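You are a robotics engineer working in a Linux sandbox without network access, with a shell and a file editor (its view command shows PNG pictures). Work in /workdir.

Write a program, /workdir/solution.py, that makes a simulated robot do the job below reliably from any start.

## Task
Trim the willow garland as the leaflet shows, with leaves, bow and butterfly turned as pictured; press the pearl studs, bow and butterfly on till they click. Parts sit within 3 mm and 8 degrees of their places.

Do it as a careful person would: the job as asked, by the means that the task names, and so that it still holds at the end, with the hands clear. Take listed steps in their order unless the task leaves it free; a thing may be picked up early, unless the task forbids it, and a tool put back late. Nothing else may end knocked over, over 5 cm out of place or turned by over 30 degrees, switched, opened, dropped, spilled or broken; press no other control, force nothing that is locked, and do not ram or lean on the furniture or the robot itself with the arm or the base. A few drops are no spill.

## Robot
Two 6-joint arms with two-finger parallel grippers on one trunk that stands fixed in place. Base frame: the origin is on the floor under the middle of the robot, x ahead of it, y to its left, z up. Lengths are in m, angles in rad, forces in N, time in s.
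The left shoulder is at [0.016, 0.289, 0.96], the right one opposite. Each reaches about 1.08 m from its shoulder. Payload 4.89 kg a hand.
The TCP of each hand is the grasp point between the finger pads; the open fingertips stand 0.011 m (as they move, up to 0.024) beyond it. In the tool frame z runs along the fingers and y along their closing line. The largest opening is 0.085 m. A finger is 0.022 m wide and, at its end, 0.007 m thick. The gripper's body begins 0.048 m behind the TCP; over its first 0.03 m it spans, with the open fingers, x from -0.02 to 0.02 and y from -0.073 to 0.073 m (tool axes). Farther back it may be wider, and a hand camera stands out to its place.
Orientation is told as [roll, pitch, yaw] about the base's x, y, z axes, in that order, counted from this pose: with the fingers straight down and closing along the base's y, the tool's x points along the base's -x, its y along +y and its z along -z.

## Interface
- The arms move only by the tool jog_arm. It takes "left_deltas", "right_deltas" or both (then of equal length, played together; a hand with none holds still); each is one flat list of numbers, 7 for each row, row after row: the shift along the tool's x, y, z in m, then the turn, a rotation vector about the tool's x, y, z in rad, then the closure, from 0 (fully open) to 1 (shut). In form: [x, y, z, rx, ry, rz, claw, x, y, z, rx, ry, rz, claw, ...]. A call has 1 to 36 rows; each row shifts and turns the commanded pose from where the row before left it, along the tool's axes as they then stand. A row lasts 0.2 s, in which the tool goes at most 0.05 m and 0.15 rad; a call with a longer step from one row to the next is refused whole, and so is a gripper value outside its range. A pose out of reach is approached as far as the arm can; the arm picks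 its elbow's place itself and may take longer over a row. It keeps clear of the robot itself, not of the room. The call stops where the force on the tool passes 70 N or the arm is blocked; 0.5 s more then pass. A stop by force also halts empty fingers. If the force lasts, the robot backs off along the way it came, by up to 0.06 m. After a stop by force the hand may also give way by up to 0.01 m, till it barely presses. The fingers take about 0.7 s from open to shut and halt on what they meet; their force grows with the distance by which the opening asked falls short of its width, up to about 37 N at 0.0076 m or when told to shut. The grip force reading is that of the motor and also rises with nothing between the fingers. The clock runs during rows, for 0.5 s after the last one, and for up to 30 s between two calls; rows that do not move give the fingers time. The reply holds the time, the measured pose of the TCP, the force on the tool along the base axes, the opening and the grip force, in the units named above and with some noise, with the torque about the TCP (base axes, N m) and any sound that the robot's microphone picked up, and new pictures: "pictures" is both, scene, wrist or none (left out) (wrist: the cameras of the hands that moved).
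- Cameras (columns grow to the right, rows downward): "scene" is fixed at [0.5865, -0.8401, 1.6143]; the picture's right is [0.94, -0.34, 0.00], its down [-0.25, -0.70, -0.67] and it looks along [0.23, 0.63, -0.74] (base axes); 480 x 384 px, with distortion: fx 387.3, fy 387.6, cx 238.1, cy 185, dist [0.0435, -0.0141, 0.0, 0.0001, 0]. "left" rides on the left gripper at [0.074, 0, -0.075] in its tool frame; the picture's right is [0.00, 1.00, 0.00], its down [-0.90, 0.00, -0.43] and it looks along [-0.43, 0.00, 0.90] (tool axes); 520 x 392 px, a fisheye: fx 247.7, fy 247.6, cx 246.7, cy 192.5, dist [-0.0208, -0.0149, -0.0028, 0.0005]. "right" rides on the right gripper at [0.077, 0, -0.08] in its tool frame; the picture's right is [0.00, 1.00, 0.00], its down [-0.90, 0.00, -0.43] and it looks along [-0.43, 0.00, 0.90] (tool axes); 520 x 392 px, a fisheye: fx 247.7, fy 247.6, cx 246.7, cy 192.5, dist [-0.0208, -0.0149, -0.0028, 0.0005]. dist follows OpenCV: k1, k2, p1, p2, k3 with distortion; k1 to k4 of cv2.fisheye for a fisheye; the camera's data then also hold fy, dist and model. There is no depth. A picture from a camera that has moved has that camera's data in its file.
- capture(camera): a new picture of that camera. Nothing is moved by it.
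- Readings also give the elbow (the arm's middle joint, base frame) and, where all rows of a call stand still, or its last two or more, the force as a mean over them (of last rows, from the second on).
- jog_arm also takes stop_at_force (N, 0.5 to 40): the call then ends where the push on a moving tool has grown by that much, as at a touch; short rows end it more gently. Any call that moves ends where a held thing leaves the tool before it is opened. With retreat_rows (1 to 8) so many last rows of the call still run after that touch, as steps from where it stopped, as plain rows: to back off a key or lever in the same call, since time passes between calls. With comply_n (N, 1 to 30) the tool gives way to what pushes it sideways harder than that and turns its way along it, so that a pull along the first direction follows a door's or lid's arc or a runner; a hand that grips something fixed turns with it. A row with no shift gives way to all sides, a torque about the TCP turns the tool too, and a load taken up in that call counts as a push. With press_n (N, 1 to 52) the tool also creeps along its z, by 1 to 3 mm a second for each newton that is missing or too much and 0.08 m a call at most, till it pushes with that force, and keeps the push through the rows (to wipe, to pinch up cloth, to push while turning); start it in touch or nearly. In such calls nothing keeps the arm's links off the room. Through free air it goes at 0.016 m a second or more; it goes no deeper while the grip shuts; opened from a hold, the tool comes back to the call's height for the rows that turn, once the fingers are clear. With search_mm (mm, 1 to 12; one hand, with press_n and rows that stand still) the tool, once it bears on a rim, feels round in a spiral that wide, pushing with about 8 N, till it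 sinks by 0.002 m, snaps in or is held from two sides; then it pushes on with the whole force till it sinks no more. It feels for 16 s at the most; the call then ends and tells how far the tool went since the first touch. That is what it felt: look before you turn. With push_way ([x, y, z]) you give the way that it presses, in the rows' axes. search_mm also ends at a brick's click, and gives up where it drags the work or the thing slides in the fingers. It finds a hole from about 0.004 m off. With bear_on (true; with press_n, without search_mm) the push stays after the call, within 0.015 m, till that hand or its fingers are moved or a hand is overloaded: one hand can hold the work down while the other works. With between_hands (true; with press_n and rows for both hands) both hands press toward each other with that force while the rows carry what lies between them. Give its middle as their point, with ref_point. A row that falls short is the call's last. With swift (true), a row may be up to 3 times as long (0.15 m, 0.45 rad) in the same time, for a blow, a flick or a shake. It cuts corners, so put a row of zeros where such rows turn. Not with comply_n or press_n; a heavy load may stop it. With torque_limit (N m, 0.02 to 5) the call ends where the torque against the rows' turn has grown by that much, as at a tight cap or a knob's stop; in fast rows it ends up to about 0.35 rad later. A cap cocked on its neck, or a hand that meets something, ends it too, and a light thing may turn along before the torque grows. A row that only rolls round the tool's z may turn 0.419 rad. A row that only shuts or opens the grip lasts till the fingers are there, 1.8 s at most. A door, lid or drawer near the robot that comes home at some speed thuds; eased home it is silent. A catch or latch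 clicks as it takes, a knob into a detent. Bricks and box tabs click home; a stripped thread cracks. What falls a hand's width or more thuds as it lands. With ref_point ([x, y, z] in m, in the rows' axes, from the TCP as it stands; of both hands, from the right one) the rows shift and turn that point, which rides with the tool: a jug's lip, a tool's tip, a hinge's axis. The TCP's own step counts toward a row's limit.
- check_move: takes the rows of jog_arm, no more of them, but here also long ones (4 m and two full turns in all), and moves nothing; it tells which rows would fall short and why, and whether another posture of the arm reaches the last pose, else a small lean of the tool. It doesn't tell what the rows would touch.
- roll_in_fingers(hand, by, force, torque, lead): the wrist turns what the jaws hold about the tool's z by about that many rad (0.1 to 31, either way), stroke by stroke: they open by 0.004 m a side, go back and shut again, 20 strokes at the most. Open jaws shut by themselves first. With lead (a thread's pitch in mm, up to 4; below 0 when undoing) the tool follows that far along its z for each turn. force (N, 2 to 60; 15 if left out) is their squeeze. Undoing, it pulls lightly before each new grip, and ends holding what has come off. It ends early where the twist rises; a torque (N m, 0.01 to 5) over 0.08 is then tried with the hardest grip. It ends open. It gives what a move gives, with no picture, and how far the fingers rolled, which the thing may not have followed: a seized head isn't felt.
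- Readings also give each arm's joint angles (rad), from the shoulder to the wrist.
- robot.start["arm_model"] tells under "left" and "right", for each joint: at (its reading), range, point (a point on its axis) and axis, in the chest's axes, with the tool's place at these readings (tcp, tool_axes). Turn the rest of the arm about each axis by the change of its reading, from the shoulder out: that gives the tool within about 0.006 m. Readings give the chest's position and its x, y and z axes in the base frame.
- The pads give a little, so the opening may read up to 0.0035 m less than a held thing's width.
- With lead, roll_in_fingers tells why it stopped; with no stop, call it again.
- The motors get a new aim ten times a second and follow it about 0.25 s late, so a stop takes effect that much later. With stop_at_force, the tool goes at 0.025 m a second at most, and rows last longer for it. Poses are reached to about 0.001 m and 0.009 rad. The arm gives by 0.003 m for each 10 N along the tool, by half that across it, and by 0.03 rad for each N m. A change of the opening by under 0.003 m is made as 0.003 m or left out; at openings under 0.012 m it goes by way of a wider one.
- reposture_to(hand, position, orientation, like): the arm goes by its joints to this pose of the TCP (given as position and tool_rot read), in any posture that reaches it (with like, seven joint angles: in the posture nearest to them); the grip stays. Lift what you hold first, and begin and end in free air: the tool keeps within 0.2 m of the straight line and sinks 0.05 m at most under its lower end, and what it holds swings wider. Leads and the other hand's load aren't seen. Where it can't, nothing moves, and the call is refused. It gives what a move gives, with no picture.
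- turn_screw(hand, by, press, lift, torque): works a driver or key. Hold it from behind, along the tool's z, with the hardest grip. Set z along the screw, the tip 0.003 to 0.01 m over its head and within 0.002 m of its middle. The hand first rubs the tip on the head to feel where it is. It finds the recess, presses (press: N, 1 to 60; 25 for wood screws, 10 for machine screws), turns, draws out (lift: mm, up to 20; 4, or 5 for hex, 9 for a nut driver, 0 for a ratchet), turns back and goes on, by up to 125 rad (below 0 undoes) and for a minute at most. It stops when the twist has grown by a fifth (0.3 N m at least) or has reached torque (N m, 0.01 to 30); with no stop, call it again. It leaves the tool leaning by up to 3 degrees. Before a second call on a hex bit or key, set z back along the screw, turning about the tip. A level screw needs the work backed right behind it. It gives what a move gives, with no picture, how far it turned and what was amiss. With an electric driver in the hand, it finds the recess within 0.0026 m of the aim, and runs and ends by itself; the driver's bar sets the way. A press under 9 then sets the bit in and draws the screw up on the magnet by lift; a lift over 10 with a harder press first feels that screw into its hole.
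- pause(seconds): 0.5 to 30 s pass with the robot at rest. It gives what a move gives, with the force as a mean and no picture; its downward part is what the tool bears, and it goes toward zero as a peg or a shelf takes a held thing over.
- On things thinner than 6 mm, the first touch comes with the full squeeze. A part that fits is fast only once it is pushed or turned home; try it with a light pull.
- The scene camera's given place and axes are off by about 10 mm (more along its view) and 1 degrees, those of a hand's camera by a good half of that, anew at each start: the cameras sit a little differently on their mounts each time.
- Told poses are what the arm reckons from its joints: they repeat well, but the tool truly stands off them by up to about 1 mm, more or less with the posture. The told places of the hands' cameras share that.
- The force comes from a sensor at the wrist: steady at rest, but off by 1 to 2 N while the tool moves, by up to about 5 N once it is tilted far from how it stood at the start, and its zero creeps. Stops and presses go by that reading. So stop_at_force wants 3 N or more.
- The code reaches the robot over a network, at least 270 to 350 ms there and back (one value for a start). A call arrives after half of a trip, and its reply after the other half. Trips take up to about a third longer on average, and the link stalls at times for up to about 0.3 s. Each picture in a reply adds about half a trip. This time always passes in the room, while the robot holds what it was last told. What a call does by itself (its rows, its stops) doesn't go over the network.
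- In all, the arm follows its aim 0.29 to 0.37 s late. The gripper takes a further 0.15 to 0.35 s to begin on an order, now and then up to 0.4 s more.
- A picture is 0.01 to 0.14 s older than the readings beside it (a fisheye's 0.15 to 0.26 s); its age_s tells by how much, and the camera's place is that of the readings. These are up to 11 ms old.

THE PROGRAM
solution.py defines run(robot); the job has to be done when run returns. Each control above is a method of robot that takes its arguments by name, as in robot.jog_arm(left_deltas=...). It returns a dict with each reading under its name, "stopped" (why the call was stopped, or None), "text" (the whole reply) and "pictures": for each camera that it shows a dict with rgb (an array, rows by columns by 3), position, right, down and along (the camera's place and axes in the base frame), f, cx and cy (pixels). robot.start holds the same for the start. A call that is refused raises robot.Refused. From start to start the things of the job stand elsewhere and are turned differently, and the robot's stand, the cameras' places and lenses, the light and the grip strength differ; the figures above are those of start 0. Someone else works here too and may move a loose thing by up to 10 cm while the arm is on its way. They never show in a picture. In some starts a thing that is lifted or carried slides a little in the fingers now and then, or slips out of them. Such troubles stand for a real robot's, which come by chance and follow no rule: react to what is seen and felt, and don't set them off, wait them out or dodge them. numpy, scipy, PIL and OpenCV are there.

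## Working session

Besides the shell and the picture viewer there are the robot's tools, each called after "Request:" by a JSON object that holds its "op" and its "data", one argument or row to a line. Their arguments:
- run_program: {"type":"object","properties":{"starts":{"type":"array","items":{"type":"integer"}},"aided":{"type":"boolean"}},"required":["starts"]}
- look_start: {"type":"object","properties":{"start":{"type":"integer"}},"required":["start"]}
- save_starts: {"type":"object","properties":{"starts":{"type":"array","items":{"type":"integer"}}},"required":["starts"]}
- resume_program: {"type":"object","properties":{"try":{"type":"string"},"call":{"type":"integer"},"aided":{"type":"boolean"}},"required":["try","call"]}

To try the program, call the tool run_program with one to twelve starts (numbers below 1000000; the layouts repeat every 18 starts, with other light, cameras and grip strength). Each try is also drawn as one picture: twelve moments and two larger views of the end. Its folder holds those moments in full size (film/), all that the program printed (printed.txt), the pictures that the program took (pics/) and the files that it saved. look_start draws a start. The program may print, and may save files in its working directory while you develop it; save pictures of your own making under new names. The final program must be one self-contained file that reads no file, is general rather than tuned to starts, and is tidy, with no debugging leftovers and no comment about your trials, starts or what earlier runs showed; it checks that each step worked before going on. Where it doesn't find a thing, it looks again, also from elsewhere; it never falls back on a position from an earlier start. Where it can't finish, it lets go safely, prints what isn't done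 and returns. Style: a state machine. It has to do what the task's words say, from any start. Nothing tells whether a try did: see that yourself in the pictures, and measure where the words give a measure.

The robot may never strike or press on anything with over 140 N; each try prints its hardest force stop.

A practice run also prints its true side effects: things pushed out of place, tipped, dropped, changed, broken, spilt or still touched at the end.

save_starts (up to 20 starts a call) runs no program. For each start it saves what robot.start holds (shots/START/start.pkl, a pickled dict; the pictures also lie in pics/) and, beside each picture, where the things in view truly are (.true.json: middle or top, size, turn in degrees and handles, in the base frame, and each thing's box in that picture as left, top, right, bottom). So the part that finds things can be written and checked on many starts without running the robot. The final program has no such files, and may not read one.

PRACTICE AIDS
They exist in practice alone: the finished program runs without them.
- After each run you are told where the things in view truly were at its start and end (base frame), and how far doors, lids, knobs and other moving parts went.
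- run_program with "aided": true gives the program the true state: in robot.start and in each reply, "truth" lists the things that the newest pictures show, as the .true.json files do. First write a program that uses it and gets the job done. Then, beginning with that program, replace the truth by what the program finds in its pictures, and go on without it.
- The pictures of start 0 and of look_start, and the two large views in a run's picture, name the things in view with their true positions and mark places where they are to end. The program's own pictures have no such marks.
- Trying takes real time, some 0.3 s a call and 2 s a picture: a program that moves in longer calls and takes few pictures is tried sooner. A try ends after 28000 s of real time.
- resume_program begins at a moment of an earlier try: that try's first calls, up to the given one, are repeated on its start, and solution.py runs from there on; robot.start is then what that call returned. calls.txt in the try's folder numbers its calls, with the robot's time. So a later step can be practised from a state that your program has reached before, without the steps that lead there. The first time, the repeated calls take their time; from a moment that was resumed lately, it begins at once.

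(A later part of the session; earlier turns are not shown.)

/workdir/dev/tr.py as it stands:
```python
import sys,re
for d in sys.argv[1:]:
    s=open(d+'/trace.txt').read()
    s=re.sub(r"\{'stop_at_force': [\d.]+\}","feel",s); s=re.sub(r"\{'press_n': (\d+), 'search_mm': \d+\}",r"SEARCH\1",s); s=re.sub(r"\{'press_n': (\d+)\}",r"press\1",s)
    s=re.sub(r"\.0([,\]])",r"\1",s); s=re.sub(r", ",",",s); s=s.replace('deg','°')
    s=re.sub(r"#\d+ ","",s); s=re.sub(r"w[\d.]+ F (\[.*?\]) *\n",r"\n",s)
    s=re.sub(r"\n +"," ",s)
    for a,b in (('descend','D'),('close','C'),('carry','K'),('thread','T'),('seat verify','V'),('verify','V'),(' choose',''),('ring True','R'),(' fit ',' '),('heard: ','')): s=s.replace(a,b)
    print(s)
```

Request:
{"op": "run_program", "data": {
  "starts": [2027,2030,2033,2036]
}}

```text
start 2027: the program ran to its end; ended at 820 s after 277 calls; force stops 0; side effects: none; picture: runs/030_start2027/film.png
truly, at the start (base frame, m): willow ring middle [0.83, -0.059, 0.772], turned -79.0 degrees; leaf pair middle [0.663, 0.149, 0.745], turned 36.0 degrees; leaf pair middle [0.631, 0.228, 0.745], turned -84.0 degrees; leaf pair middle [0.707, -0.283, 0.745], turned -138.0 degrees; leaf pair middle [0.79, -0.431, 0.745], turned -52.0 degrees; lace frill middle [1.013, 0.323, 0.745], turned -40.0 degrees; lace frill middle [0.96, -0.473, 0.745], turned 15.0 degrees; pink wooden flower middle [0.709, 0.097, 0.745], turned -63.0 degrees; pink wooden flower middle [1.057, -0.283, 0.745], turned 43.0 degrees; yellow wooden flower middle [0.775, -0.519, 0.745], turned 62.0 degrees; yellow wooden flower middle [0.734, 0.392, 0.745], turned -150.0 degrees; purple wooden flower middle [0.949, -0.289, 0.745], turned -68.0 degrees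; purple wooden flower middle [0.712, 0.29, 0.745], turned 104.0 degrees; pearl stud middle [0.916, 0.224, 0.749], turned 172.0 degrees; pearl stud middle [0.9, -0.349, 0.749], turned -25.0 degrees; pearl stud middle [0.728, -0.333, 0.749], turned -141.0 degrees
truly, at the end (base frame, m): willow ring middle [0.83, -0.096, 0.772], turned -79.0 degrees; leaf pair middle [0.887, -0.009, 0.779], turned 57.0 degrees; leaf pair middle [0.742, -0.038, 0.779], turned -33.0 degrees; leaf pair middle [0.838, -0.093, 0.745], turned 46.0 degrees; leaf pair middle [0.917, -0.154, 0.779], turned -33.0 degrees; lace frill middle [0.809, 0.007, 0.779], turned -39.0 degrees; lace frill middle [0.85, -0.199, 0.779], turned 40.0 degrees; pink wooden flower middle [0.742, -0.038, 0.79], turned -32.0 degrees; pink wooden flower middle [0.719, -0.263, 0.745], turned 120.0 degrees; yellow wooden flower middle [0.85, -0.199, 0.79], turned 42.0 degrees; yellow wooden flower middle [0.809, 0.007, 0.79], turned 159.0 degrees; purple wooden flower middle [0.917, -0.155, 0.79], turned -35.0 degrees; purple wooden flower middle [0.888, -0.009, 0.79], turned 116.0 degrees; pearl stud middle [0.916, 0.224, 0.749], turned 172.0 degrees; pearl stud middle [0.9, -0.349, 0.749], turned -25.0 degrees; pearl stud middle [0.728, -0.333, 0.749], turned -141.0 degrees
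Setback: the pink flower has shifted off the pads
Setback: the pink flower slipped out
Setback: the ring had to be slid aside
Giving up: (cut short)
Not done: the pink flower on seat 5 is missing, the pearl stud on seat 1 is missing, the pearl stud on seat 2 is missing, the pearl stud on seat 3 is missing, the pearl stud on seat 5 is missing, the pearl stud on seat 6 is missing, the pearl stud on seat 7 is missing, the butterfly on seat 0 is missing, the bow on seat 4 is missing

start 2030: the program ran to its end; ended at 1004 s after 300 calls; force stops 0; side effects: none; picture: runs/030_start2030/film.png
truly, at the start (base frame, m): willow ring middle [0.799, -0.017, 0.772], turned -83.0 degrees; leaf pair middle [0.619, 0.146, 0.745], turned -73.0 degrees; leaf pair middle [0.603, 0.326, 0.745], turned 111.0 degrees; leaf pair middle [0.703, -0.253, 0.745], turned -79.0 degrees; leaf pair middle [0.684, -0.357, 0.745], turned 110.0 degrees; lace frill middle [0.95, 0.448, 0.745], turned -70.0 degrees; lace frill middle [0.771, -0.461, 0.745], turned 151.0 degrees; pink wooden flower middle [0.927, 0.252, 0.745], turned -156.0 degrees; pink wooden flower middle [0.794, -0.331, 0.745], turned 22.0 degrees; yellow wooden flower middle [0.967, -0.321, 0.745], turned -97.0 degrees; yellow wooden flower middle [0.718, 0.321, 0.745], turned 124.0 degrees; purple wooden flower middle [0.873, -0.283, 0.745], turned 128.0 degrees; purple wooden flower middle [0.687, 0.245, 0.745], turned -128.0 degrees; pearl stud middle [0.569, 0.207, 0.749], turned -137.0 degrees; pearl stud middle [0.961, -0.405, 0.749], turned -82.0 degrees; pearl stud middle [0.856, -0.385, 0.749], turned -74.0 degrees
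truly, at the end (base frame, m): willow ring middle [0.798, -0.017, 0.772], turned -83.0 degrees; leaf pair middle [0.862, 0.066, 0.779], turned 52.0 degrees; leaf pair middle [0.715, 0.047, 0.779], turned 142.0 degrees; leaf pair middle [0.88, -0.081, 0.779], turned -38.0 degrees; leaf pair middle [0.733, -0.1, 0.779], turned -128.0 degrees; lace frill middle [0.785, 0.087, 0.779], turned -43.0 degrees; lace frill middle [0.811, -0.121, 0.779], turned 177.0 degrees; pink wooden flower middle [0.715, 0.048, 0.79], turned 22.0 degrees; pink wooden flower middle [0.733, -0.099, 0.79], turned -8.0 degrees; yellow wooden flower middle [0.81, -0.121, 0.79], turned -83.0 degrees; yellow wooden flower middle [0.785, 0.087, 0.79], turned 97.0 degrees; purple wooden flower middle [0.821, -0.169, 0.745], turned 46.0 degrees; purple wooden flower middle [0.862, 0.066, 0.79], turned -128.0 degrees; pearl stud middle [0.569, 0.207, 0.749], turned -137.0 degrees; pearl stud middle [0.961, -0.405, 0.749], turned -82.0 degrees; pearl stud middle [0.856, -0.385, 0.749], turned -74.0 degrees
Setback: the fingers did not come down round the leaf pair
Setback: the purple flower is not where it was
Setback: the purple flower is not where it was
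Setback: the purple flower is not where it was
Setback: the purple flower is not where it was
Setback: the purple flower is not where it was
Setback: the purple flower is not where it was
Setback: the purple flower is not where it was
Setback: the purple flower is not where it was
Setback: the purple flower is not where it was
Setback: the purple flower is not where it was
Setback: the purple flower is not where it was
Setback: the purple flower is not where it was
Setback: the purple flower is not where it was
Giving up: the purple flower is not where it was
Not done: the purple flower on seat 7 is missing, the pearl stud on seat 1 is missing, the pearl stud on seat 2 is missing, the pearl stud on seat 3 is missing, the pearl stud on seat 5 is missing, the pearl stud on seat 6 is missing, the pearl stud on seat 7 is missing, the butterfly on seat 0 is missing, the bow on seat 4 is missing

start 2033: the program ran to its end; ended at 704 s after 236 calls; force stops 0; side effects: none; picture: runs/030_start2033/film.png
truly, at the start (base frame, m): willow ring middle [0.816, -0.035, 0.772], turned -81.0 degrees; leaf pair middle [0.908, 0.207, 0.745], turned -13.0 degrees; leaf pair middle [0.55, 0.303, 0.745], turned 105.0 degrees; leaf pair middle [0.693, -0.267, 0.745], turned -110.0 degrees; leaf pair middle [0.995, -0.262, 0.745], turned 33.0 degrees; lace frill middle [0.671, 0.331, 0.745], turned -79.0 degrees; lace frill middle [1.052, -0.414, 0.745], turned -170.0 degrees; pink wooden flower middle [0.68, 0.161, 0.745], turned -60.0 degrees; pink wooden flower middle [0.786, -0.321, 0.745], turned -25.0 degrees; yellow wooden flower middle [0.822, -0.223, 0.745], turned -37.0 degrees; yellow wooden flower middle [0.59, 0.149, 0.745], turned -135.0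 degrees; purple wooden flower middle [0.943, -0.394, 0.745], turned -135.0 degrees; purple wooden flower middle [0.823, 0.352, 0.745], turned 63.0 degrees; pearl stud middle [0.594, 0.074, 0.749], turned -82.0 degrees; pearl stud middle [0.743, -0.384, 0.749], turned 32.0 degrees; pearl stud middle [0.98, -0.197, 0.749], turned 159.0 degrees
truly, at the end (base frame, m): willow ring middle [0.814, -0.043, 0.772], turned -80.0 degrees; leaf pair middle [0.873, 0.043, 0.779], turned 59.0 degrees; leaf pair middle [0.727, 0.017, 0.779], turned 146.0 degrees; leaf pair middle [0.753, -0.129, 0.779], turned -126.0 degrees; leaf pair middle [0.9, -0.104, 0.779], turned -35.0 degrees; lace frill middle [0.795, 0.06, 0.779], turned -71.0 degrees; lace frill middle [0.832, -0.147, 0.779], turned -140.0 degrees; pink wooden flower middle [0.727, 0.017, 0.79], turned -90.0 degrees; pink wooden flower middle [0.753, -0.129, 0.79], turned -4.0 degrees; yellow wooden flower middle [0.706, -0.235, 0.745], turned -120.0 degrees; yellow wooden flower middle [0.795, 0.06, 0.79], turned -152.0 degrees; purple wooden flower middle [0.9, -0.104, 0.79], turned -90.0 degrees; purple wooden flower middle [0.841, 0.192, 0.745], turned 60.0 degrees; pearl stud middle [0.594, 0.074, 0.749], turned -82.0 degrees; pearl stud middle [0.743, -0.384, 0.749], turned 32.0 degrees; pearl stud middle [0.98, -0.197, 0.749], turned 159.0 degrees
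Giving up: (cut short)
Not done: the purple flower on seat 1 is missing, the yellow flower on seat 6 is missing, the pearl stud on seat 1 is missing, the pearl stud on seat 2 is missing, the pearl stud on seat 3 is missing, the pearl stud on seat 5 is missing, the pearl stud on seat 6 is missing, the pearl stud on seat 7 is missing, the butterfly on seat 0 is missing, the bow on seat 4 is missing

start 2036: the program ran to its end; ended at 803 s after 270 calls; force stops 0; side effects: none; picture: runs/030_start2036/film.png
truly, at the start (base frame, m): willow ring middle [0.83, -0.059, 0.772], turned -79.0 degrees; leaf pair middle [0.654, 0.11, 0.745], turned -73.0 degrees; leaf pair middle [0.641, 0.261, 0.745], turned 109.0 degrees; leaf pair middle [0.69, -0.214, 0.745], turned 129.0 degrees; leaf pair middle [1.05, -0.465, 0.745], turned 9.0 degrees; lace frill middle [0.894, 0.241, 0.745], turned -140.0 degrees; lace frill middle [0.815, -0.505, 0.745], turned 48.0 degrees; pink wooden flower middle [0.73, 0.115, 0.745], turned -66.0 degrees; pink wooden flower middle [0.979, -0.339, 0.745], turned 10.0 degrees; yellow wooden flower middle [0.848, -0.383, 0.745], turned -4.0 degrees; yellow wooden flower middle [0.816, 0.155, 0.745], turned 13.0 degrees; purple wooden flower middle [0.825, -0.238, 0.745], turned -61.0 degrees; purple wooden flower middle [0.753, 0.369, 0.745], turned 126.0 degrees; pearl stud middle [0.827, 0.278, 0.749], turned -137.0 degrees; pearl stud middle [0.902, -0.437, 0.749], turned 18.0 degrees; pearl stud middle [1.082, -0.297, 0.749], turned 135.0 degrees
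truly, at the end (base frame, m): willow ring middle [0.837, -0.062, 0.772], turned -80.0 degrees; leaf pair middle [0.752, -0.002, 0.779], turned -28.0 degrees; leaf pair middle [0.898, 0.023, 0.779], turned -126.0 degrees; leaf pair middle [0.777, -0.148, 0.779], turned -125.0 degrees; leaf pair middle [0.922, -0.123, 0.779], turned -36.0 degrees; lace frill middle [0.82, 0.041, 0.779], turned 159.0 degrees; lace frill middle [0.855, -0.166, 0.779], turned 80.0 degrees; pink wooden flower middle [0.694, 0.119, 0.745], turned -80.0 degrees; pink wooden flower middle [0.777, -0.148, 0.79], turned -7.0 degrees; yellow wooden flower middle [0.855, -0.166, 0.79], turned -81.0 degrees; yellow wooden flower middle [0.82, 0.041, 0.79], turned 41.0 degrees; purple wooden flower middle [0.922, -0.123, 0.79], turned -96.0 degrees; purple wooden flower middle [0.898, 0.023, 0.79], turned 116.0 degrees; pearl stud middle [0.827, 0.278, 0.749], turned -137.0 degrees; pearl stud middle [0.902, -0.437, 0.749], turned 18.0 degrees; pearl stud middle [1.082, -0.297, 0.749], turned 135.0 degrees
Setback: the fingers did not come down round the lace frill
Giving up: (cut short)
Not done: the pink flower on seat 3 is missing, the pearl stud on seat 1 is missing, the pearl stud on seat 2 is missing, the pearl stud on seat 3 is missing, the pearl stud on seat 5 is missing, the pearl stud on seat 6 is missing, the pearl stud on seat 7 is missing, the butterfly on seat 0 is missing, the bow on seat 4 is missing
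```

```bash
cd /workdir; for s in 2027 2030 2033 2036; do echo "#### $s"; python dev/tr.py runs/030_start$s | sed -n '/@@ TUCK/,$p' | cut -c1-620 | head -32; done
```

```text
#### 2027
@@ TUCK lace frill 5 1 45 feel z29.0  feel h16.0 (1,0.3)  feel h-0.8 (1.2,0.4)  feel h-0.6 (0.9,-0.0)  search_near s46 R 7 (0.5,-1.2) 0.1° s43-46 sought [lace frill 0.80 (733.9,-198.0) z0 lean0 yaw7] 12s
== 305s right lace frill (733.9,-198.0) seat None yaw 30 tilt 0 spin 0 to (816.2,-408.7) yaw-30 lean0 cost 0.0 s47 0.85 (0.1,0.2) -0.1° D feel z28.4  s48 0.84 (-0.1,0.2) -0.0° C lift_clear draw (-13.7,-19.7) feel h1.2 (-96.1,191.9)  s49 ring False 0 (0,0.0) 0.0° set_down feel h14.7 (-1.1,-0.6)  feel h0.1 (-0.9,-0.5) 
== 345s right lace frill (816.2,-408.7) seat 6 yaw 20 tilt 0 spin 60  cost 0.0 s50 0.87 (0.4,0.3) -0.1° D feel z28.8  s51 0.85 (0.3,-0.2) 0.0° C K s52 hand 0.87 x0.2 z0.0 p-0.1 y-0.1 s52 R 4 (-0.3,0.8) 0.1° T feel h-0.1 (-0.6,0.6)  V s53 R 5 (-0.3,0.2) -0.1° s53 0.79 (0.1,0.1) 0.2° judge
== 376s left lace frill (1012.5,324.0) seat 2 yaw 350 tilt 14 spin -100  cost 1.2 s54 0.87 (-0.4,-0.0) -0.0° D feel z30.4  s55 0.81 (0.5,-0.1) -0.0° C K s56 hand 0.83 x0.5 z0.0 p0.1 y8.2 s56 R 5 (-0.4,0.2) 0.4° T feel h-0.2 (0.1,-0.3)  V s57 R 5 (0,-0.4) 0.0° s57 0.86 (-0.3,0.3) 0.2° judge
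@@ TUCK yellow flower 5 1 30 feel z22.1  feel h16.2 (0.3,-0.2)  feel h-0.2 (0.5,-0.4)  feel h-0.1 (0.6,0.1)  search_near s63 R 7 (0.4,0.2) -0.3° s60-63 sought [yellow flower 0.95 (740.6,-189.8) z0 lean0 yaw29] 7s
== 448s right purple flower (949.7,-288.9) seat 7 yaw 0 tilt 8 spin 60  cost 0.7 s64 0.94 (-0.6,-0.3) 0.1° D feel z23.4  s65 0.95 (0.2,0.1) -0.1° C K s66 hand 0.94 x0.1 z0.0 p-0.0 y-0.0 s66 R 4 (-0.4,0.2) 0.1° T feel h9.9 (0.4,0.7) w47.2 F [-0,0,0] touch press8 h0.2 (-0.1,0.8)  V s67 R 4 (-0.4,0.3) 0.2° s67 0.96 (-0.1,-0.1) -0.2° judge
== 483s right pink flower (1058.6,-283.6) seat None yaw 30 tilt 28 spin 0 to (891.2,-270.0) yaw-50 lean0 cost 0.4 s68 0.92 (-0.8,0.2) 0.4° D feel z24.7  s69 0.92 (0.1,0.1) -0.0° C set_down feel h15.3 (-0.7,-0.5)  feel h-0.1 (-0.5,-0.5) w52.0 F [0,-0,2] touch
== 509s right pink flower (891.2,-270.0) seat 5 yaw 60 tilt 0 spin 60  cost 0.0 s70 0.92 (-0.7,0.4) 0.1° D feel z22.7  s71 0.92 (-0.2,0.1) 0.1° C K s72 hand 0.95 x0.1 z0.0 p-0.3 y-0.1 s72 R 5 (0,-0.5) -0.2° T HALT stopped in row 2 (right hand): the held thing left the tool; the commanded pose is now the measured one z97.1 w18.4 (770.6,-146.0) lost !! the pink flower has shifted off the pads put_back set_down lost !! the pink flower slipped out search_near s76 R 7 (0.2,-0.2) 0.0° s73-76 sought [pink flower 0.96 (833,-106.8) z0 lean0 yaw17] 6s
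== 539s right yellow flower (740.6,-189.8) seat None yaw 0 tilt 0 spin 0 to (726.1,-262.4) yaw0 lean0 cost 0.0 s77 0.97 (-0.5,-0.5) -0.1° D feel z22.2  s78 0.87 (-0.2,0.2) -0.0° C lift_clear draw (-8.9,-13.3) feel h1.0 (4.8,59.4)  s79 ring False 1 (0,0.0) 0.0° set_down feel h15.6 (-0.2,0.6)  feel h-0.3 (-0.3,0.7) w47.6 F [-0,0,1] touch search_near s83 R 7 (0.3,0.3) -0.0° s80-83 sought [yellow flower 0.95 (725.8,-260.7) z0 lean0 yaw-1] 6s
== 584s right yellow flower (725.8,-260.7) seat 6 yaw 0 tilt 0 spin 60  cost 0.0 s84 0.97 (0,0.0) -0.0° D feel z22.4  s85 0.92 (0.1,-0.1) 0.0° C K s86 hand 0.93 x0.9 z0.0 p-0.1 y-0.8 s86 R 4 (-0.5,-0.1) 0.0° T feel h0.1 (-0.2,0.0)  V s87 R 4 (-0.3,-0.3) -0.0° s87 0.96 (-0.1,0.3) 0.1° judge
== 621s left pink flower (709.7,97.0) seat 3 yaw 300 tilt 0 spin -120  cost 0.1 s88 0.93 (-0.1,0.7) 0.6° D feel z21.5  s89 0.91 (0.1,-0.2) -0.2° C K s90 hand 0.92 x0.2 z0.0 p-0.1 y0.1 s90 R 5 (-0.5,0.7) 0.3° T feel h-0.5 (0.9,-0.1)  V s91 ring False 1 (0,0.0) 0.0° s91 0.91 (0.2,-0.0) -0.0° judge
== 648s left yellow flower (734.2,391.5) seat 2 yaw 60 tilt 0 spin 180  cost 0.0 s92 0.97 (-0.7,-0.6) -0.0° D feel z22.0  s93 0.88 (0.1,0.4) 0.1° C K s94 hand 0.94 x-0.1 z0.0 p-0.2 y0.6 s94 R 5 (0,-0.0) 0.0° T feel h0.3 (0.5,-0.3)  V s95 R 5 (0.2,-0.3) -0.1° s95 0.97 (-0.3,0.2) -0.2° judge
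== 676s left purple flower (711.3,289.8) seat 1 yaw 0 tilt 8 spin 300  cost 0.7 s96 0.97 (-0.3,-0.1) 0.1° D feel z23.3  s97 0.95 (0.4,0.5) 0.1° C K s98 hand 0.97 x0.2 z0.0 p-0.1 y0.0 s98 R 4 (0.1,0.3) 0.1° T feel h0.1 (0.3,0.2)  V s99 R 4 (-0.3,-0.3) 0.0° s99 0.97 (-0.4,0.2) -0.0° judge
== SLIDE left pink flower (833,-106.8) hold (-104.8,0,-3.4) shift (1.7,-39.9) cost 0.4 room -8 s100 R 6 (-0.6,0.7) -0.0° feel z30.4  feel z30.7  !! the ring had to be slid aside search_near s104 R 8 (-0.8,-0.4) 0.1° s101-104 sought [pink flower 0.93 (832.1,-106.7) z0 lean0 yaw17] 2s
@@ TUCK pink flower 5 1 45 feel z23.2  feel h14.4 (0.1,0.0)  feel h1.1 (0.3,0.1) w47.2 F [-0,0,1] touch feel h0.9 (0.5,0.9) 
@@ NODRAW search_near s110 R 7 (0.9,-0.6) -0.2° s107-110 sought [pink flower 0.89 (744.2,-223.1) z0 lean0 yaw45] 12s
== 778s right pink flower (744.2,-223.1) seat None yaw 0 tilt 0 spin 0 to (718.9,-262.6) yaw0 lean0 cost 0.0 s111 0.85 (-0.1,0.2) -0.1° D feel z22.3  s112 0.84 (-0.2,0.2) -0.0° C lift_clear draw (0,0.0) s113 ring False 0 (0,0.0) 0.0° set_down feel h14.6 (1.1,-0.4)  feel h-0.4 (1.2,-0.4) w47.2 F [0,-0,1] touch give_up finish report
end 820s

#### 2030
@@ TUCK lace frill 5 1 30 feel z28.8  feel h15.3 (-2.1,1.2)  feel h0.5 (-1.7,0.6) w19.6 F [-1,-0,2] touch feel h0.4 (-1.9,1.1)  search_near s52 R 8 (0.4,0.2) 0.3° s49-52 sought [lace frill 0.84 (690.6,-151.0) z0 lean0 yaw10] 13s
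== 370s right lace frill (690.6,-151.0) seat None yaw 10 tilt 0 spin 0 to (704.8,-231.3) yaw-10 lean0 cost 0.0 s53 0.88 (0.2,0.4) -0.2° D feel z29.6  s54 0.85 (-0,-0.0) -0.0° C lift_clear draw (-15.1,-18.7) feel h1.5 (-29.9,61.9)  s55 R 3 (-0.5,-0.3) -0.4° set_down feel h16.0 (-0.2,-0.2)  feel h0.2 (0.1,-0.1) 
== 398s right lace frill (769.4,-461.6) seat 6 yaw 0 tilt 0 spin 100  cost 0.0 s56 0.88 (-0.3,0.0) -0.1° D feel z28.4  s57 0.87 (0.2,0.0) -0.0° C K s58 hand 0.84 x0.2 z0.0 p-0.2 y-2.7 s58 R 4 (0.2,0.4) 0.1° T feel h21.4 (-0.4,-0.3) w18.4 F [0,-0,1] touch press8 h16.8 (0.1,0.5)  V s59 R 5 (-0.7,-0.1) -0.3° s59 0.84 (-0.2,-0.0) 0.3° judge
== 426s right lace frill (704.8,-231.3) seat 2 yaw 10 tilt 0 spin 280  cost 0.0 s60 0.90 (0.4,-0.1) 0.8° D feel z29.8  s61 0.84 (0.5,0.1) -0.0° C K s62 hand 0.87 x0.2 z0.0 p0.0 y1.0 s62 R 4 (-0.5,-0.5) 0.1° T feel h-0.3 (-0.2,0.2)  V s63 R 4 (-0.2,0.2) 0.2° s63 0.84 (0.3,-0.0) -0.0° judge
@@ TUCK pink flower 5 1 240 feel z22.0  feel h16.0 (-1.4,0.9)  feel h0.5 (-1.1,1.1)  feel h0.6 (-1.4,1.2) w47.6 F [-1,-0,1] touch search_near s69 R 8 (0.9,-0.5) 0.1° s66-69 sought [pink flower 0.89 (699.8,-145.7) z0 lean0 yaw1] 11s
== 504s left yellow flower (717.9,320.1) seat 2 yaw 0 tilt 0 spin 240  cost 0.0 s70 0.97 (-0.2,-0.2) -0.1° D feel z22.6  s71 0.93 (-0.3,0.1) -0.0° C K s72 hand 0.94 x0.5 z0.0 p0.1 y1.4 s72 R 5 (-0,0.1) 0.0° T feel h0.3 (0,0.2)  V s73 R 5 (-0,0.4) 0.0° s73 0.97 (-0.7,0.2) -0.5° judge
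== 544s left purple flower (686.5,243.6) seat 1 yaw 0 tilt 0 spin 300  cost 0.0 s74 0.96 (0.2,0.2) 0.1° D feel z23.0  s75 0.96 (0.1,0.0) 0.1° C K s76 hand 0.96 x-0.3 z0.0 p-0.1 y-1.0 s76 R 5 (0.3,0.1) 0.0° T feel h-0.1 (0.1,0.3)  V s77 R 5 (-0.1,-0.2) 0.0° s77 0.97 (0.2,-0.3) 0.0° judge
== 577s right pink flower (699.8,-145.7) seat None yaw 60 tilt 0 spin 0 to (681.9,-214.3) yaw-60 lean0 cost 0.0 s78 0.94 (-0.5,-0.0) -0.2° D feel z22.7  s79 0.93 (-0.4,-0.1) -0.2° C lift_clear draw (-14.6,-6.5) feel h1.1 (2.4,61.6)  s80 ring False 0 (0,0.0) 0.0° set_down feel h14.4 (0.1,-0.4)  feel h-0.3 (0.3,-0.4) w47.6 F [0,-0,2] touch
@@ TUCK purple flower 6 1 285 feel z22.4  feel h15.4 (-0.3,-0.0)  feel h0.0 (-0.6,-0.0)  feel h0.1 (-0,0.5) 
@@ NODRAW search_near s86 R 8 (-0.7,0.3) -0.2° s83-86 sought [purple flower 0.94 (819.9,-169.4) z0 lean0 yaw45] 3s
== 648s right pink flower (793.2,-330.9) seat 5 yaw 0 tilt 0 spin 120  cost 0.0 s87 0.94 (0.2,0.3) -0.1° D feel z21.9  s88 0.94 (0.4,0.3) -0.0° C K s89 hand 0.96 x0.1 z0.0 p0.0 y-0.0 s89 R 5 (0.3,-0.5) 0.0° T feel h-0.1 (0.4,0.4) w47.3 F [-0,0,1] touch V s90 R 5 (-0,0.2) -0.0° s90 0.92 (-0.7,0.2) 0.2° judge
== 678s right yellow flower (966.2,-321.7) seat 6 yaw 0 tilt 8 spin 120  cost 0.7 s91 0.97 (-0.6,-0.2) 0.1° D feel z23.3  s92 0.95 (0,0.1) -0.1° C K s93 hand 0.93 x0.1 z0.0 p-0.1 y-0.3 s93 R 5 (-0.4,0.6) 0.0° T feel h10.8 (-0.8,0.1) w47.3 F [-0,0,2] touch press8 h10.7 (-0.6,0.2)  SEARCH8 h0.6 (-0.3,0.2) w47.3 F [-0,0,2] sank V s94 R 6 (-0,0.2) -0.3° s94 0.95 (-0.2,-0.2) 0.3° judge
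== 710s right pink flower (681.9,-214.3) seat 3 yaw 60 tilt 0 spin 180  cost 0.0 s95 0.95 (-0.4,-0.1) 0.0° D feel z22.5  s96 0.94 (0,0.3) -0.2° C K s97 hand 0.94 x-0.1 z0.0 p-0.2 y-0.4 s97 R 5 (-0.6,-0.6) 0.2° T feel h0.6 (-0,0.0) w47.6 F [-0,0,1] touch V s98 R 5 (-0,-0.0) -0.1° s98 0.91 (-0,-0.4) 0.3° judge
== 738s right purple flower (819.9,-169.4) seat None yaw 240 tilt 0 spin 0 to (862.4,-231.6) yaw120 lean0 cost 0.0 s99 0.38 (0.4,1.9) -3.1° !! the purple flower is not where it was search_near s103 R 8 (0.5,0.7) 0.0° s100-103 sought [purple flower 0.94 (819.8,-169.4) z0 lean0 yaw45] 3s
== 756s right purple flower (819.8,-169.4) seat None yaw 240 tilt 0 spin 0 to (863,-230.9) yaw120 lean0 cost 0.0 s104 0.37 (0,2.0) -2.8° !! the purple flower is not where it was search_near s108 R 8 (-0.4,-0.1) 0.0° s105-108 sought [purple flower 0.93 (819.8,-169.4) z0 lean0 yaw45] 14s
== 776s right purple flower (819.8,-169.4) seat None yaw 240 tilt 0 spin 0 to (862.7,-230.9) yaw120 lean0 cost 0.0 s109 0.37 (-0.1,2.0) -2.7° !! the purple flower is not where it was search_near s113 R 8 (0.2,-0.0) -0.0° s110-113 sought [purple flower 0.94 (819.7,-169.6) z0 lean0 yaw45] 3s
== 807s right purple flower (819.7,-169.6) seat None yaw 240 tilt 0 spin 0 to (862.8,-231.0) yaw120 lean0 cost 0.0 s114 0.37 (-0.1,1.9) -2.6° !! the purple flower is not where it was search_near s118 R 8 (-0.2,0.1) 0.0° s115-118 sought [purple flower 0.94 (819.7,-169.6) z0 lean0 yaw45] 2s
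== 827s right purple flower (819.7,-169.6) seat None yaw 240 tilt 0 spin 0 to (862.7,-230.9) yaw120 lean0 cost 0.0 s119 0.37 (0.1,2.2) -3.1° !! the purple flower is not where it was search_near s123 R 8 (0.4,-0.1) 0.0° s120-123 sought [purple flower 0.93 (819.9,-169.7) z0 lean0 yaw45] 2s
== 845s right purple flower (819.9,-169.7) seat None yaw 240 tilt 0 spin 0 to (863.1,-231.0) yaw120 lean0 cost 0.0 s124 0.38 (0.3,1.5) -2.4° !! the purple flower is not where it was search_near s128 R 8 (-0.2,-0.0) -0.0° s125-128 sought [purple flower 0.93 (819.8,-169.5) z0 lean0 yaw45] 2s
== 864s right purple flower (819.8,-169.5) seat None yaw 240 tilt 0 spin 0 to (862.8,-231.0) yaw120 lean0 cost 0.0 s129 0.38 (0,1.9) -2.3° !! the purple flower is not where it was search_near s133 R 8 (-0.1,0.1) 0.0° s130-133 sought [purple flower 0.94 (819.9,-169.4) z0 lean0 yaw45] 8s
== 884s right purple flower (819.9,-169.4) seat None yaw 240 tilt 0 spin 0 to (862.8,-230.8) yaw120 lean0 cost 0.0 s134 0.38 (-0.3,1.8) -2.6° !! the purple flower is not where it was search_near s138 R 8 (0.1,-0.2) -0.0° s135-138 sought [purple flower 0.94 (819.8,-169.4) z0 lean0 yaw45] 2s
== 908s right purple flower (819.8,-169.4) seat None yaw 240 tilt 0 spin 0 to (862.8,-231.0) yaw120 lean0 cost 0.0 s139 0.38 (0.2,1.1) -3.0° !! the purple flower is not where it was search_near s143 R 8 (0.3,0.2) 0.0° s140-143 sought [purple flower 0.94 (819.7,-169.4) z0 lean0 yaw45] 3s
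== 928s right purple flower (819.7,-169.4) seat None yaw 240 tilt 0 spin 0 to (863.1,-230.8) yaw120 lean0 cost 0.0 s144 0.39 (0.1,1.9) -2.1° !! the purple flower is not where it was search_near s148 R 8 (-0.4,-0.4) -0.0° s145-148 sought [purple flower 0.93 (819.9,-169.4) z0 lean0 yaw45] 3s
== 948s right purple flower (819.9,-169.4) seat None yaw 240 tilt 0 spin 0 to (862.7,-231.2) yaw120 lean0 cost 0.0 s149 0.38 (-0.2,1.9) -2.3° !! the purple flower is not where it was search_near s153 R 8 (0.3,0.2) 0.0° s150-153 sought [purple flower 0.93 (819.9,-169.5) z0 lean0 yaw45] 2s
== 968s right purple flower (819.9,-169.5) seat None yaw 240 tilt 0 spin 0 to (863,-231.0) yaw120 lean0 cost 0.0 s154 0.38 (0.1,1.2) -2.2° !! the purple flower is not where it was search_near s158 R 8 (-0.2,0.1) -0.0° s155-158 sought [purple flower 0.93 (819.8,-169.5) z0 lean0 yaw45] 8s
== 987s right purple flower (819.8,-169.5) seat None yaw 240 tilt 0 spin 0 to (862.8,-230.9) yaw120 lean0 cost 0.0 s159 0.41 (-0.2,1.7) -1.3° !! the purple flower is not where it was give_up finish report
end 1004s

#### 2033
@@ TUCK lace frill 3 -1 345 feel z29.3  feel h14.5 (-0.2,-0.3)  feel h0.1 (-0,-0.3) w19.6 F [-0,0,0] touch feel h0.2 (-0.6,-0.0)  search_near s46 R 7 (1.4,-0.6) -0.7° s43-46 sought [lace frill 0.77 (781.8,-11.4) z0 lean0 yaw6] 14s
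== 315s left lace frill (781.8,-11.4) seat None yaw 330 tilt 0 spin 0 to (815.5,-35.3) yaw30 lean0 cost 0.0 s47 0.78 (0.1,0.3) -0.0° D feel z29.1  s48 0.59 (0.3,-0.0) 0.0° C lift_clear draw (19.6,-13.9) feel h-0.0 (-14.1,10.0)  s49 R 5 (-1.1,-0.1) -0.0° set_down feel h15.6 (-0.6,0.1)  feel h-0.1 (-0.8,0.2) 
== 360s right lace frill (815.5,-35.3) seat 2 yaw 350 tilt 0 spin -60  cost 0.0 s50 0.91 (-0.1,0.1) 1.4° D feel z29.3  s51 0.90 (0.1,0.1) -0.0° C K s52 hand 0.90 x0.3 z0.0 p-0.1 y0.2 s52 R 5 (0.3,0.7) 0.8° T feel h-0.0 (0.3,0.2)  V s53 R 4 (-0.3,0.4) -0.0° s53 0.86 (0.3,-0.2) 0.0° judge
== 388s right lace frill (1051.3,-414.6) seat None yaw 340 tilt 28 spin 0 to (903,-323.7) yaw20 lean0 cost 0.3 s54 0.90 (0.4,-0.2) 0.1° D feel z31.6  s55 0.80 (0.3,-0.1) 0.0° C set_down feel h14.8 (0.9,-1.3)  feel h-0.2 (0.8,-1.0) 
== 413s right lace frill (903,-323.7) seat 6 yaw 330 tilt 0 spin -240  cost 0.0 s56 0.87 (-0.2,0.4) 0.9° D feel z28.6  s57 0.87 (-0.1,-0.0) 0.0° C K s58 hand 0.88 x-0.1 z0.0 p-0.0 y-7.9 s58 R 5 (-0.1,-0.8) 0.1° T feel h-0.3 (-0.4,0.3)  V s59 R 6 (-0.3,0.1) -0.1° s59 0.86 (-0.1,-0.3) -0.1° judge
@@ TUCK yellow flower 5 1 45 feel z21.8  feel h16.4 (-1,-0.8)  feel h0.1 (-1,-0.5)  feel h0.2 (-1.7,-0.9)  search_near s65 R 7 (-0.2,0.5) -0.1° s62-65 sought [yellow flower 0.95 (720.1,-165.8) z0 lean0 yaw45] 7s
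== 480s right purple flower (943,-392.7) seat 7 yaw 0 tilt 0 spin 60  cost 0.2 s66 0.93 (-0.2,0.5) -0.5° D feel z21.9  s67 0.94 (0,-0.1) 0.1° C K s68 hand 0.96 x0.1 z0.0 p0.0 y-0.0 s68 R 5 (0.3,-0.4) -0.0° T feel h-0.0 (0.3,0.3)  V s69 R 4 (-0,-0.2) 0.0° s69 0.95 (0.1,0.0) 0.4° judge
== 514s right pink flower (784.5,-322.0) seat 5 yaw 0 tilt 0 spin 120  cost 0.0 s70 0.94 (-0.3,0.5) 0.3° D feel z22.8  s71 0.91 (0.2,0.0) -0.1° C K s72 hand 0.93 x0.1 z0.0 p0.2 y-0.3 s72 R 5 (0.3,0.3) 0.1° T feel h-0.0 (-0.2,-0.2) w47.3 F [-1,-1,1] touch V s73 R 5 (-0.4,0.1) -0.1° s73 0.89 (-0.4,0.3) 0.2° judge
== 542s right yellow flower (720.1,-165.8) seat None yaw 0 tilt 0 spin 0 to (704.9,-235.0) yaw0 lean0 cost 0.0 s74 0.95 (-0.7,-0.5) 0.2° D feel z22.3  s75 0.85 (0.1,0.1) -0.2° C lift_clear draw (-1.9,-15.9) feel h-0.1 (12.7,53.9)  s76 ring False 0 (0,0.0) 0.0° set_down feel h15.0 (-0.2,0.2)  feel h-0.3 (-0.5,-0.0) w47.3 F [0,1,2] touch
@@ TUCK purple flower 2 1 285 feel z22.5  feel h16.2 (0.2,-0.1)  feel h0.3 (0.1,-0.3)  feel h0.3 (0.6,0.5) 
@@ NODRAW search_near s82 R 8 (-1.7,0.1) -0.8° s79-82 sought [purple flower 0.93 (789,116.2) z0 lean0 yaw45] 5s
== 614s left pink flower (680.9,160.8) seat 3 yaw 0 tilt 0 spin 180  cost 0.0 s83 0.95 (-0.6,0.5) 0.1° D feel z22.2  s84 0.94 (0.1,0.1) -0.0° C K s85 hand 0.94 x-0.2 z0.0 p0.2 y-0.5 s85 R 4 (2.1,-1.3) -0.0° T feel h0.4 (-0.5,0.1) w47.3 F [0,1,0] touch V s86 ring False 1 (0,0.0) 0.0° s86 0.90 (-0.6,0.4) -0.0° judge
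== 646s left yellow flower (589.2,149.5) seat 2 yaw 0 tilt 0 spin 240  cost 0.0 s87 0.97 (-0.1,0.3) 0.0° D feel z22.2  s88 0.96 (-0.2,-0.2) 0.1° C K s89 hand 0.94 x-0.3 z0.0 p0.0 y-0.9 s89 R 6 (-0.8,1.2) 0.1° T feel h0.5 (-0.9,-0.7) w47.3 F [0,1,0] touch V s90 R 5 (-0.1,-0.8) -0.1° s90 0.97 (-0.4,-0.1) 0.3° judge
== 673s left purple flower (789,116.2) seat None yaw 240 tilt 0 spin 0 to (840.5,190.8) yaw120 lean0 cost 0.2 s91 0.93 (-0.2,0.0) -0.1° D feel z22.2  s92 0.93 (0.1,0.2) -0.1° C lift_clear draw (0,0.0) s93 ring False 0 (0,0.0) 0.0° set_down feel h13.7 (0.2,0.0)  feel h0.1 (0.6,-0.1) w47.6 F [-0,0,0] touch give_up finish report
end 704s

#### 2036
@@ TUCK lace frill 3 -1 315 feel z29.0  feel h15.4 (-0.7,0.0)  feel h0.2 (-0.6,-0.4) w20.0 F [-1,0,1] touch feel h0.2 (0.1,-0.1)  search_near s50 R 7 (-0.1,0.2) 0.1° s47-50 sought [lace frill 0.86 (794.7,-40.3) z0 lean0 yaw15] 11s
== 356s left lace frill (794.7,-40.3) seat None yaw 320 tilt 0 spin 0 to (828.9,-59.4) yaw40 lean0 cost 0.1 s51 0.78 (0.2,-0.3) -0.0° D feel z28.7  s52 0.59 (0,-0.2) 0.1° C lift_clear draw (21,-11.7) feel h-0.0 (-13.6,6.2)  s53 R 5 (0.5,-0.1) 0.1° set_down feel h16.0 (-0.3,0.6)  feel h0.1 (-0.3,0.6) 
== 399s right lace frill (828.9,-59.4) seat 2 yaw 340 tilt 0 spin -60  cost 0.0 s54 0.90 (-0.2,-0.1) 1.2° D feel z29.4  s55 0.01 (-0,-0.0) -0.0° !! the fingers did not come down round the lace frill search_near s59 R 8 (-0.4,0.1) -0.2° s56-59 sought [lace frill 0.88 (857.1,-48.2) z0 lean0 yaw3] 12s
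== 420s right lace frill (814.6,-504.6) seat 6 yaw 330 tilt 0 spin -240  cost 0.0 s60 0.90 (-0,0.3) -0.1° D feel z28.6  s61 0.86 (0,-0.4) 0.1° C K s62 hand 0.82 x0.2 z0.0 p0.2 y-3.4 s62 R 5 (0.5,-0.4) -0.1° T feel h-0.3 (0.1,-0.1)  V s63 R 6 (-0.3,0.2) -0.1° s63 0.87 (0.2,-0.3) 0.4° judge
== 460s right lace frill (857.1,-48.2) seat 2 yaw 70 tilt 0 spin 220  cost 0.3 s64 0.87 (-0.2,-0.2) -0.1° D feel z28.9  s65 0.79 (0.1,0.5) 0.0° C lift_clear draw None s66 R 3 (-0.4,0.2) 0.1° K s67 hand 0.84 x0.2 z0.0 p0.1 y0.1 s67 R 5 (-0.3,-0.4) -0.5° T feel h-0.1 (0.1,0.0)  V s68 R 3 (0.4,0.5) 0.4° s68 0.86 (-0.1,0.1) -0.8° judge
@@ TUCK yellow flower 3 1 330 feel z22.5  feel h16.4 (-0.2,0.1)  feel h0.1 (-0.1,0.1)  feel h0.1 (0.4,-0.3)  search_near s74 R 7 (-0.1,-0.7) -0.1° s71-74 sought [yellow flower 0.96 (698.1,30.6) z0 lean0 yaw30] 8s
== 531s right pink flower (977.7,-339.4) seat 5 yaw 0 tilt 8 spin 120  cost 0.7 s75 0.93 (0,-0.2) -0.0° D feel z23.9  s76 0.93 (-0,-0.0) -0.0° C K s77 hand 0.94 x-0.1 z0.0 p0.3 y0.3 s77 R 5 (0.6,-0.2) 0.0° T feel h0.0 (-0.1,0.6) w47.2 F [-0,-0,0] touch V s78 R 5 (-0.3,0.2) -0.1° s78 0.90 (-0.9,0.1) -0.1° judge
== 566s right purple flower (825,-238.0) seat 7 yaw 60 tilt 0 spin 0  cost 0.5 s79 0.94 (-0.1,-0.1) 0.1° D feel z22.5  s80 0.94 (-0,0.0) -0.1° C K s81 hand 0.95 x-0.3 z0.0 p0.0 y-0.2 s81 R 5 (-0.2,-0.2) 0.0° T feel h-0.0 (0.5,-0.1)  V s82 R 4 (0,0.0) -0.0° s82 0.95 (-0.3,0.3) -0.1° judge
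== 600s left yellow flower (698.1,30.6) seat None yaw 300 tilt 0 spin 0 to (634.6,106.7) yaw40 lean0 cost 0.0 s83 0.96 (-0.3,0.4) 0.1° D feel z22.7  s84 0.96 (0,0.1) -0.2° C lift_clear draw (-19.7,13.7) feel h0.4 (44.2,-62.3)  s85 ring False 0 (0,0.0) 0.0° set_down feel h15.3 (0.2,0.0)  feel h-0.5 (0.1,-0.1) w47.2 F [-0,1,1] touch
@@ TUCK pink flower 3 1 300 feel z22.0  feel h15.3 (0,0.6)  feel h-0.6 (-0.1,0.4)  feel h-0.5 (0.4,0.4) 
@@ NODRAW search_near s91 R 7 (-0.3,0.5) 0.3° s88-91 sought [pink flower 0.92 (700,30.3) z0 lean0 yaw0] 11s
== 667s left purple flower (752.5,368.0) seat 1 yaw 0 tilt 8 spin 300  cost 0.6 s92 0.95 (-0,0.5) -0.1° D feel z22.7  s93 0.91 (0.1,0.6) 0.1° C K s94 hand 0.96 x0.2 z0.0 p-0.1 y-0.1 s94 R 4 (0.5,-1.1) -0.2° T feel h0.2 (-0.1,0.8)  V s95 R 4 (-0.1,0.3) -0.0° s95 0.97 (-0.3,0.1) 0.1° judge
== 705s left yellow flower (815.7,154.8) seat 2 yaw 300 tilt 0 spin -60  cost 0.0 s96 0.97 (-0.1,0.6) -0.0° D feel z22.1  s97 0.96 (0.3,0.1) 0.0° C K s98 hand 0.91 x0.3 z0.0 p-0.3 y-0.4 s98 R 5 (0.1,0.0) -0.1° T feel h-0.2 (0.2,-0.4)  V s99 R 6 (-0.4,0.4) 0.1° s99 0.97 (-0,0.3) -0.1° judge
== 736s right yellow flower (634.6,106.7) seat 6 yaw 0 tilt 0 spin 60  cost 0.0 s100 0.97 (-0.1,0.2) 0.1° D feel z22.5  s101 0.86 (0,0.4) -0.1° C K s102 hand 0.92 x-0.1 z0.0 p-0.1 y0.6 s102 R 4 (0.2,-0.1) -0.0° T feel h9.9 (0.6,0.3) w47.6 F [0,0,-1] touch press8 h0.3 (0.8,0.1)  V s103 R 4 (0.1,0.5) 0.0° s103 0.96 (0.2,0.2) -0.2° judge
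== 772s left pink flower (700,30.3) seat None yaw 300 tilt 0 spin 0 to (693.4,118.0) yaw40 lean0 cost 0.0 s104 0.94 (-0.4,-0.0) -0.1° D feel z21.7  s105 0.92 (0.3,-0.1) -0.1° C lift_clear draw (0,0.0) s106 ring False 1 (0,0.0) 0.0° set_down feel h14.0 (0.4,-0.0)  feel h0.2 (0.2,-0.3) w47.2 F [-1,0,-0] touch give_up finish report
end 803s
```

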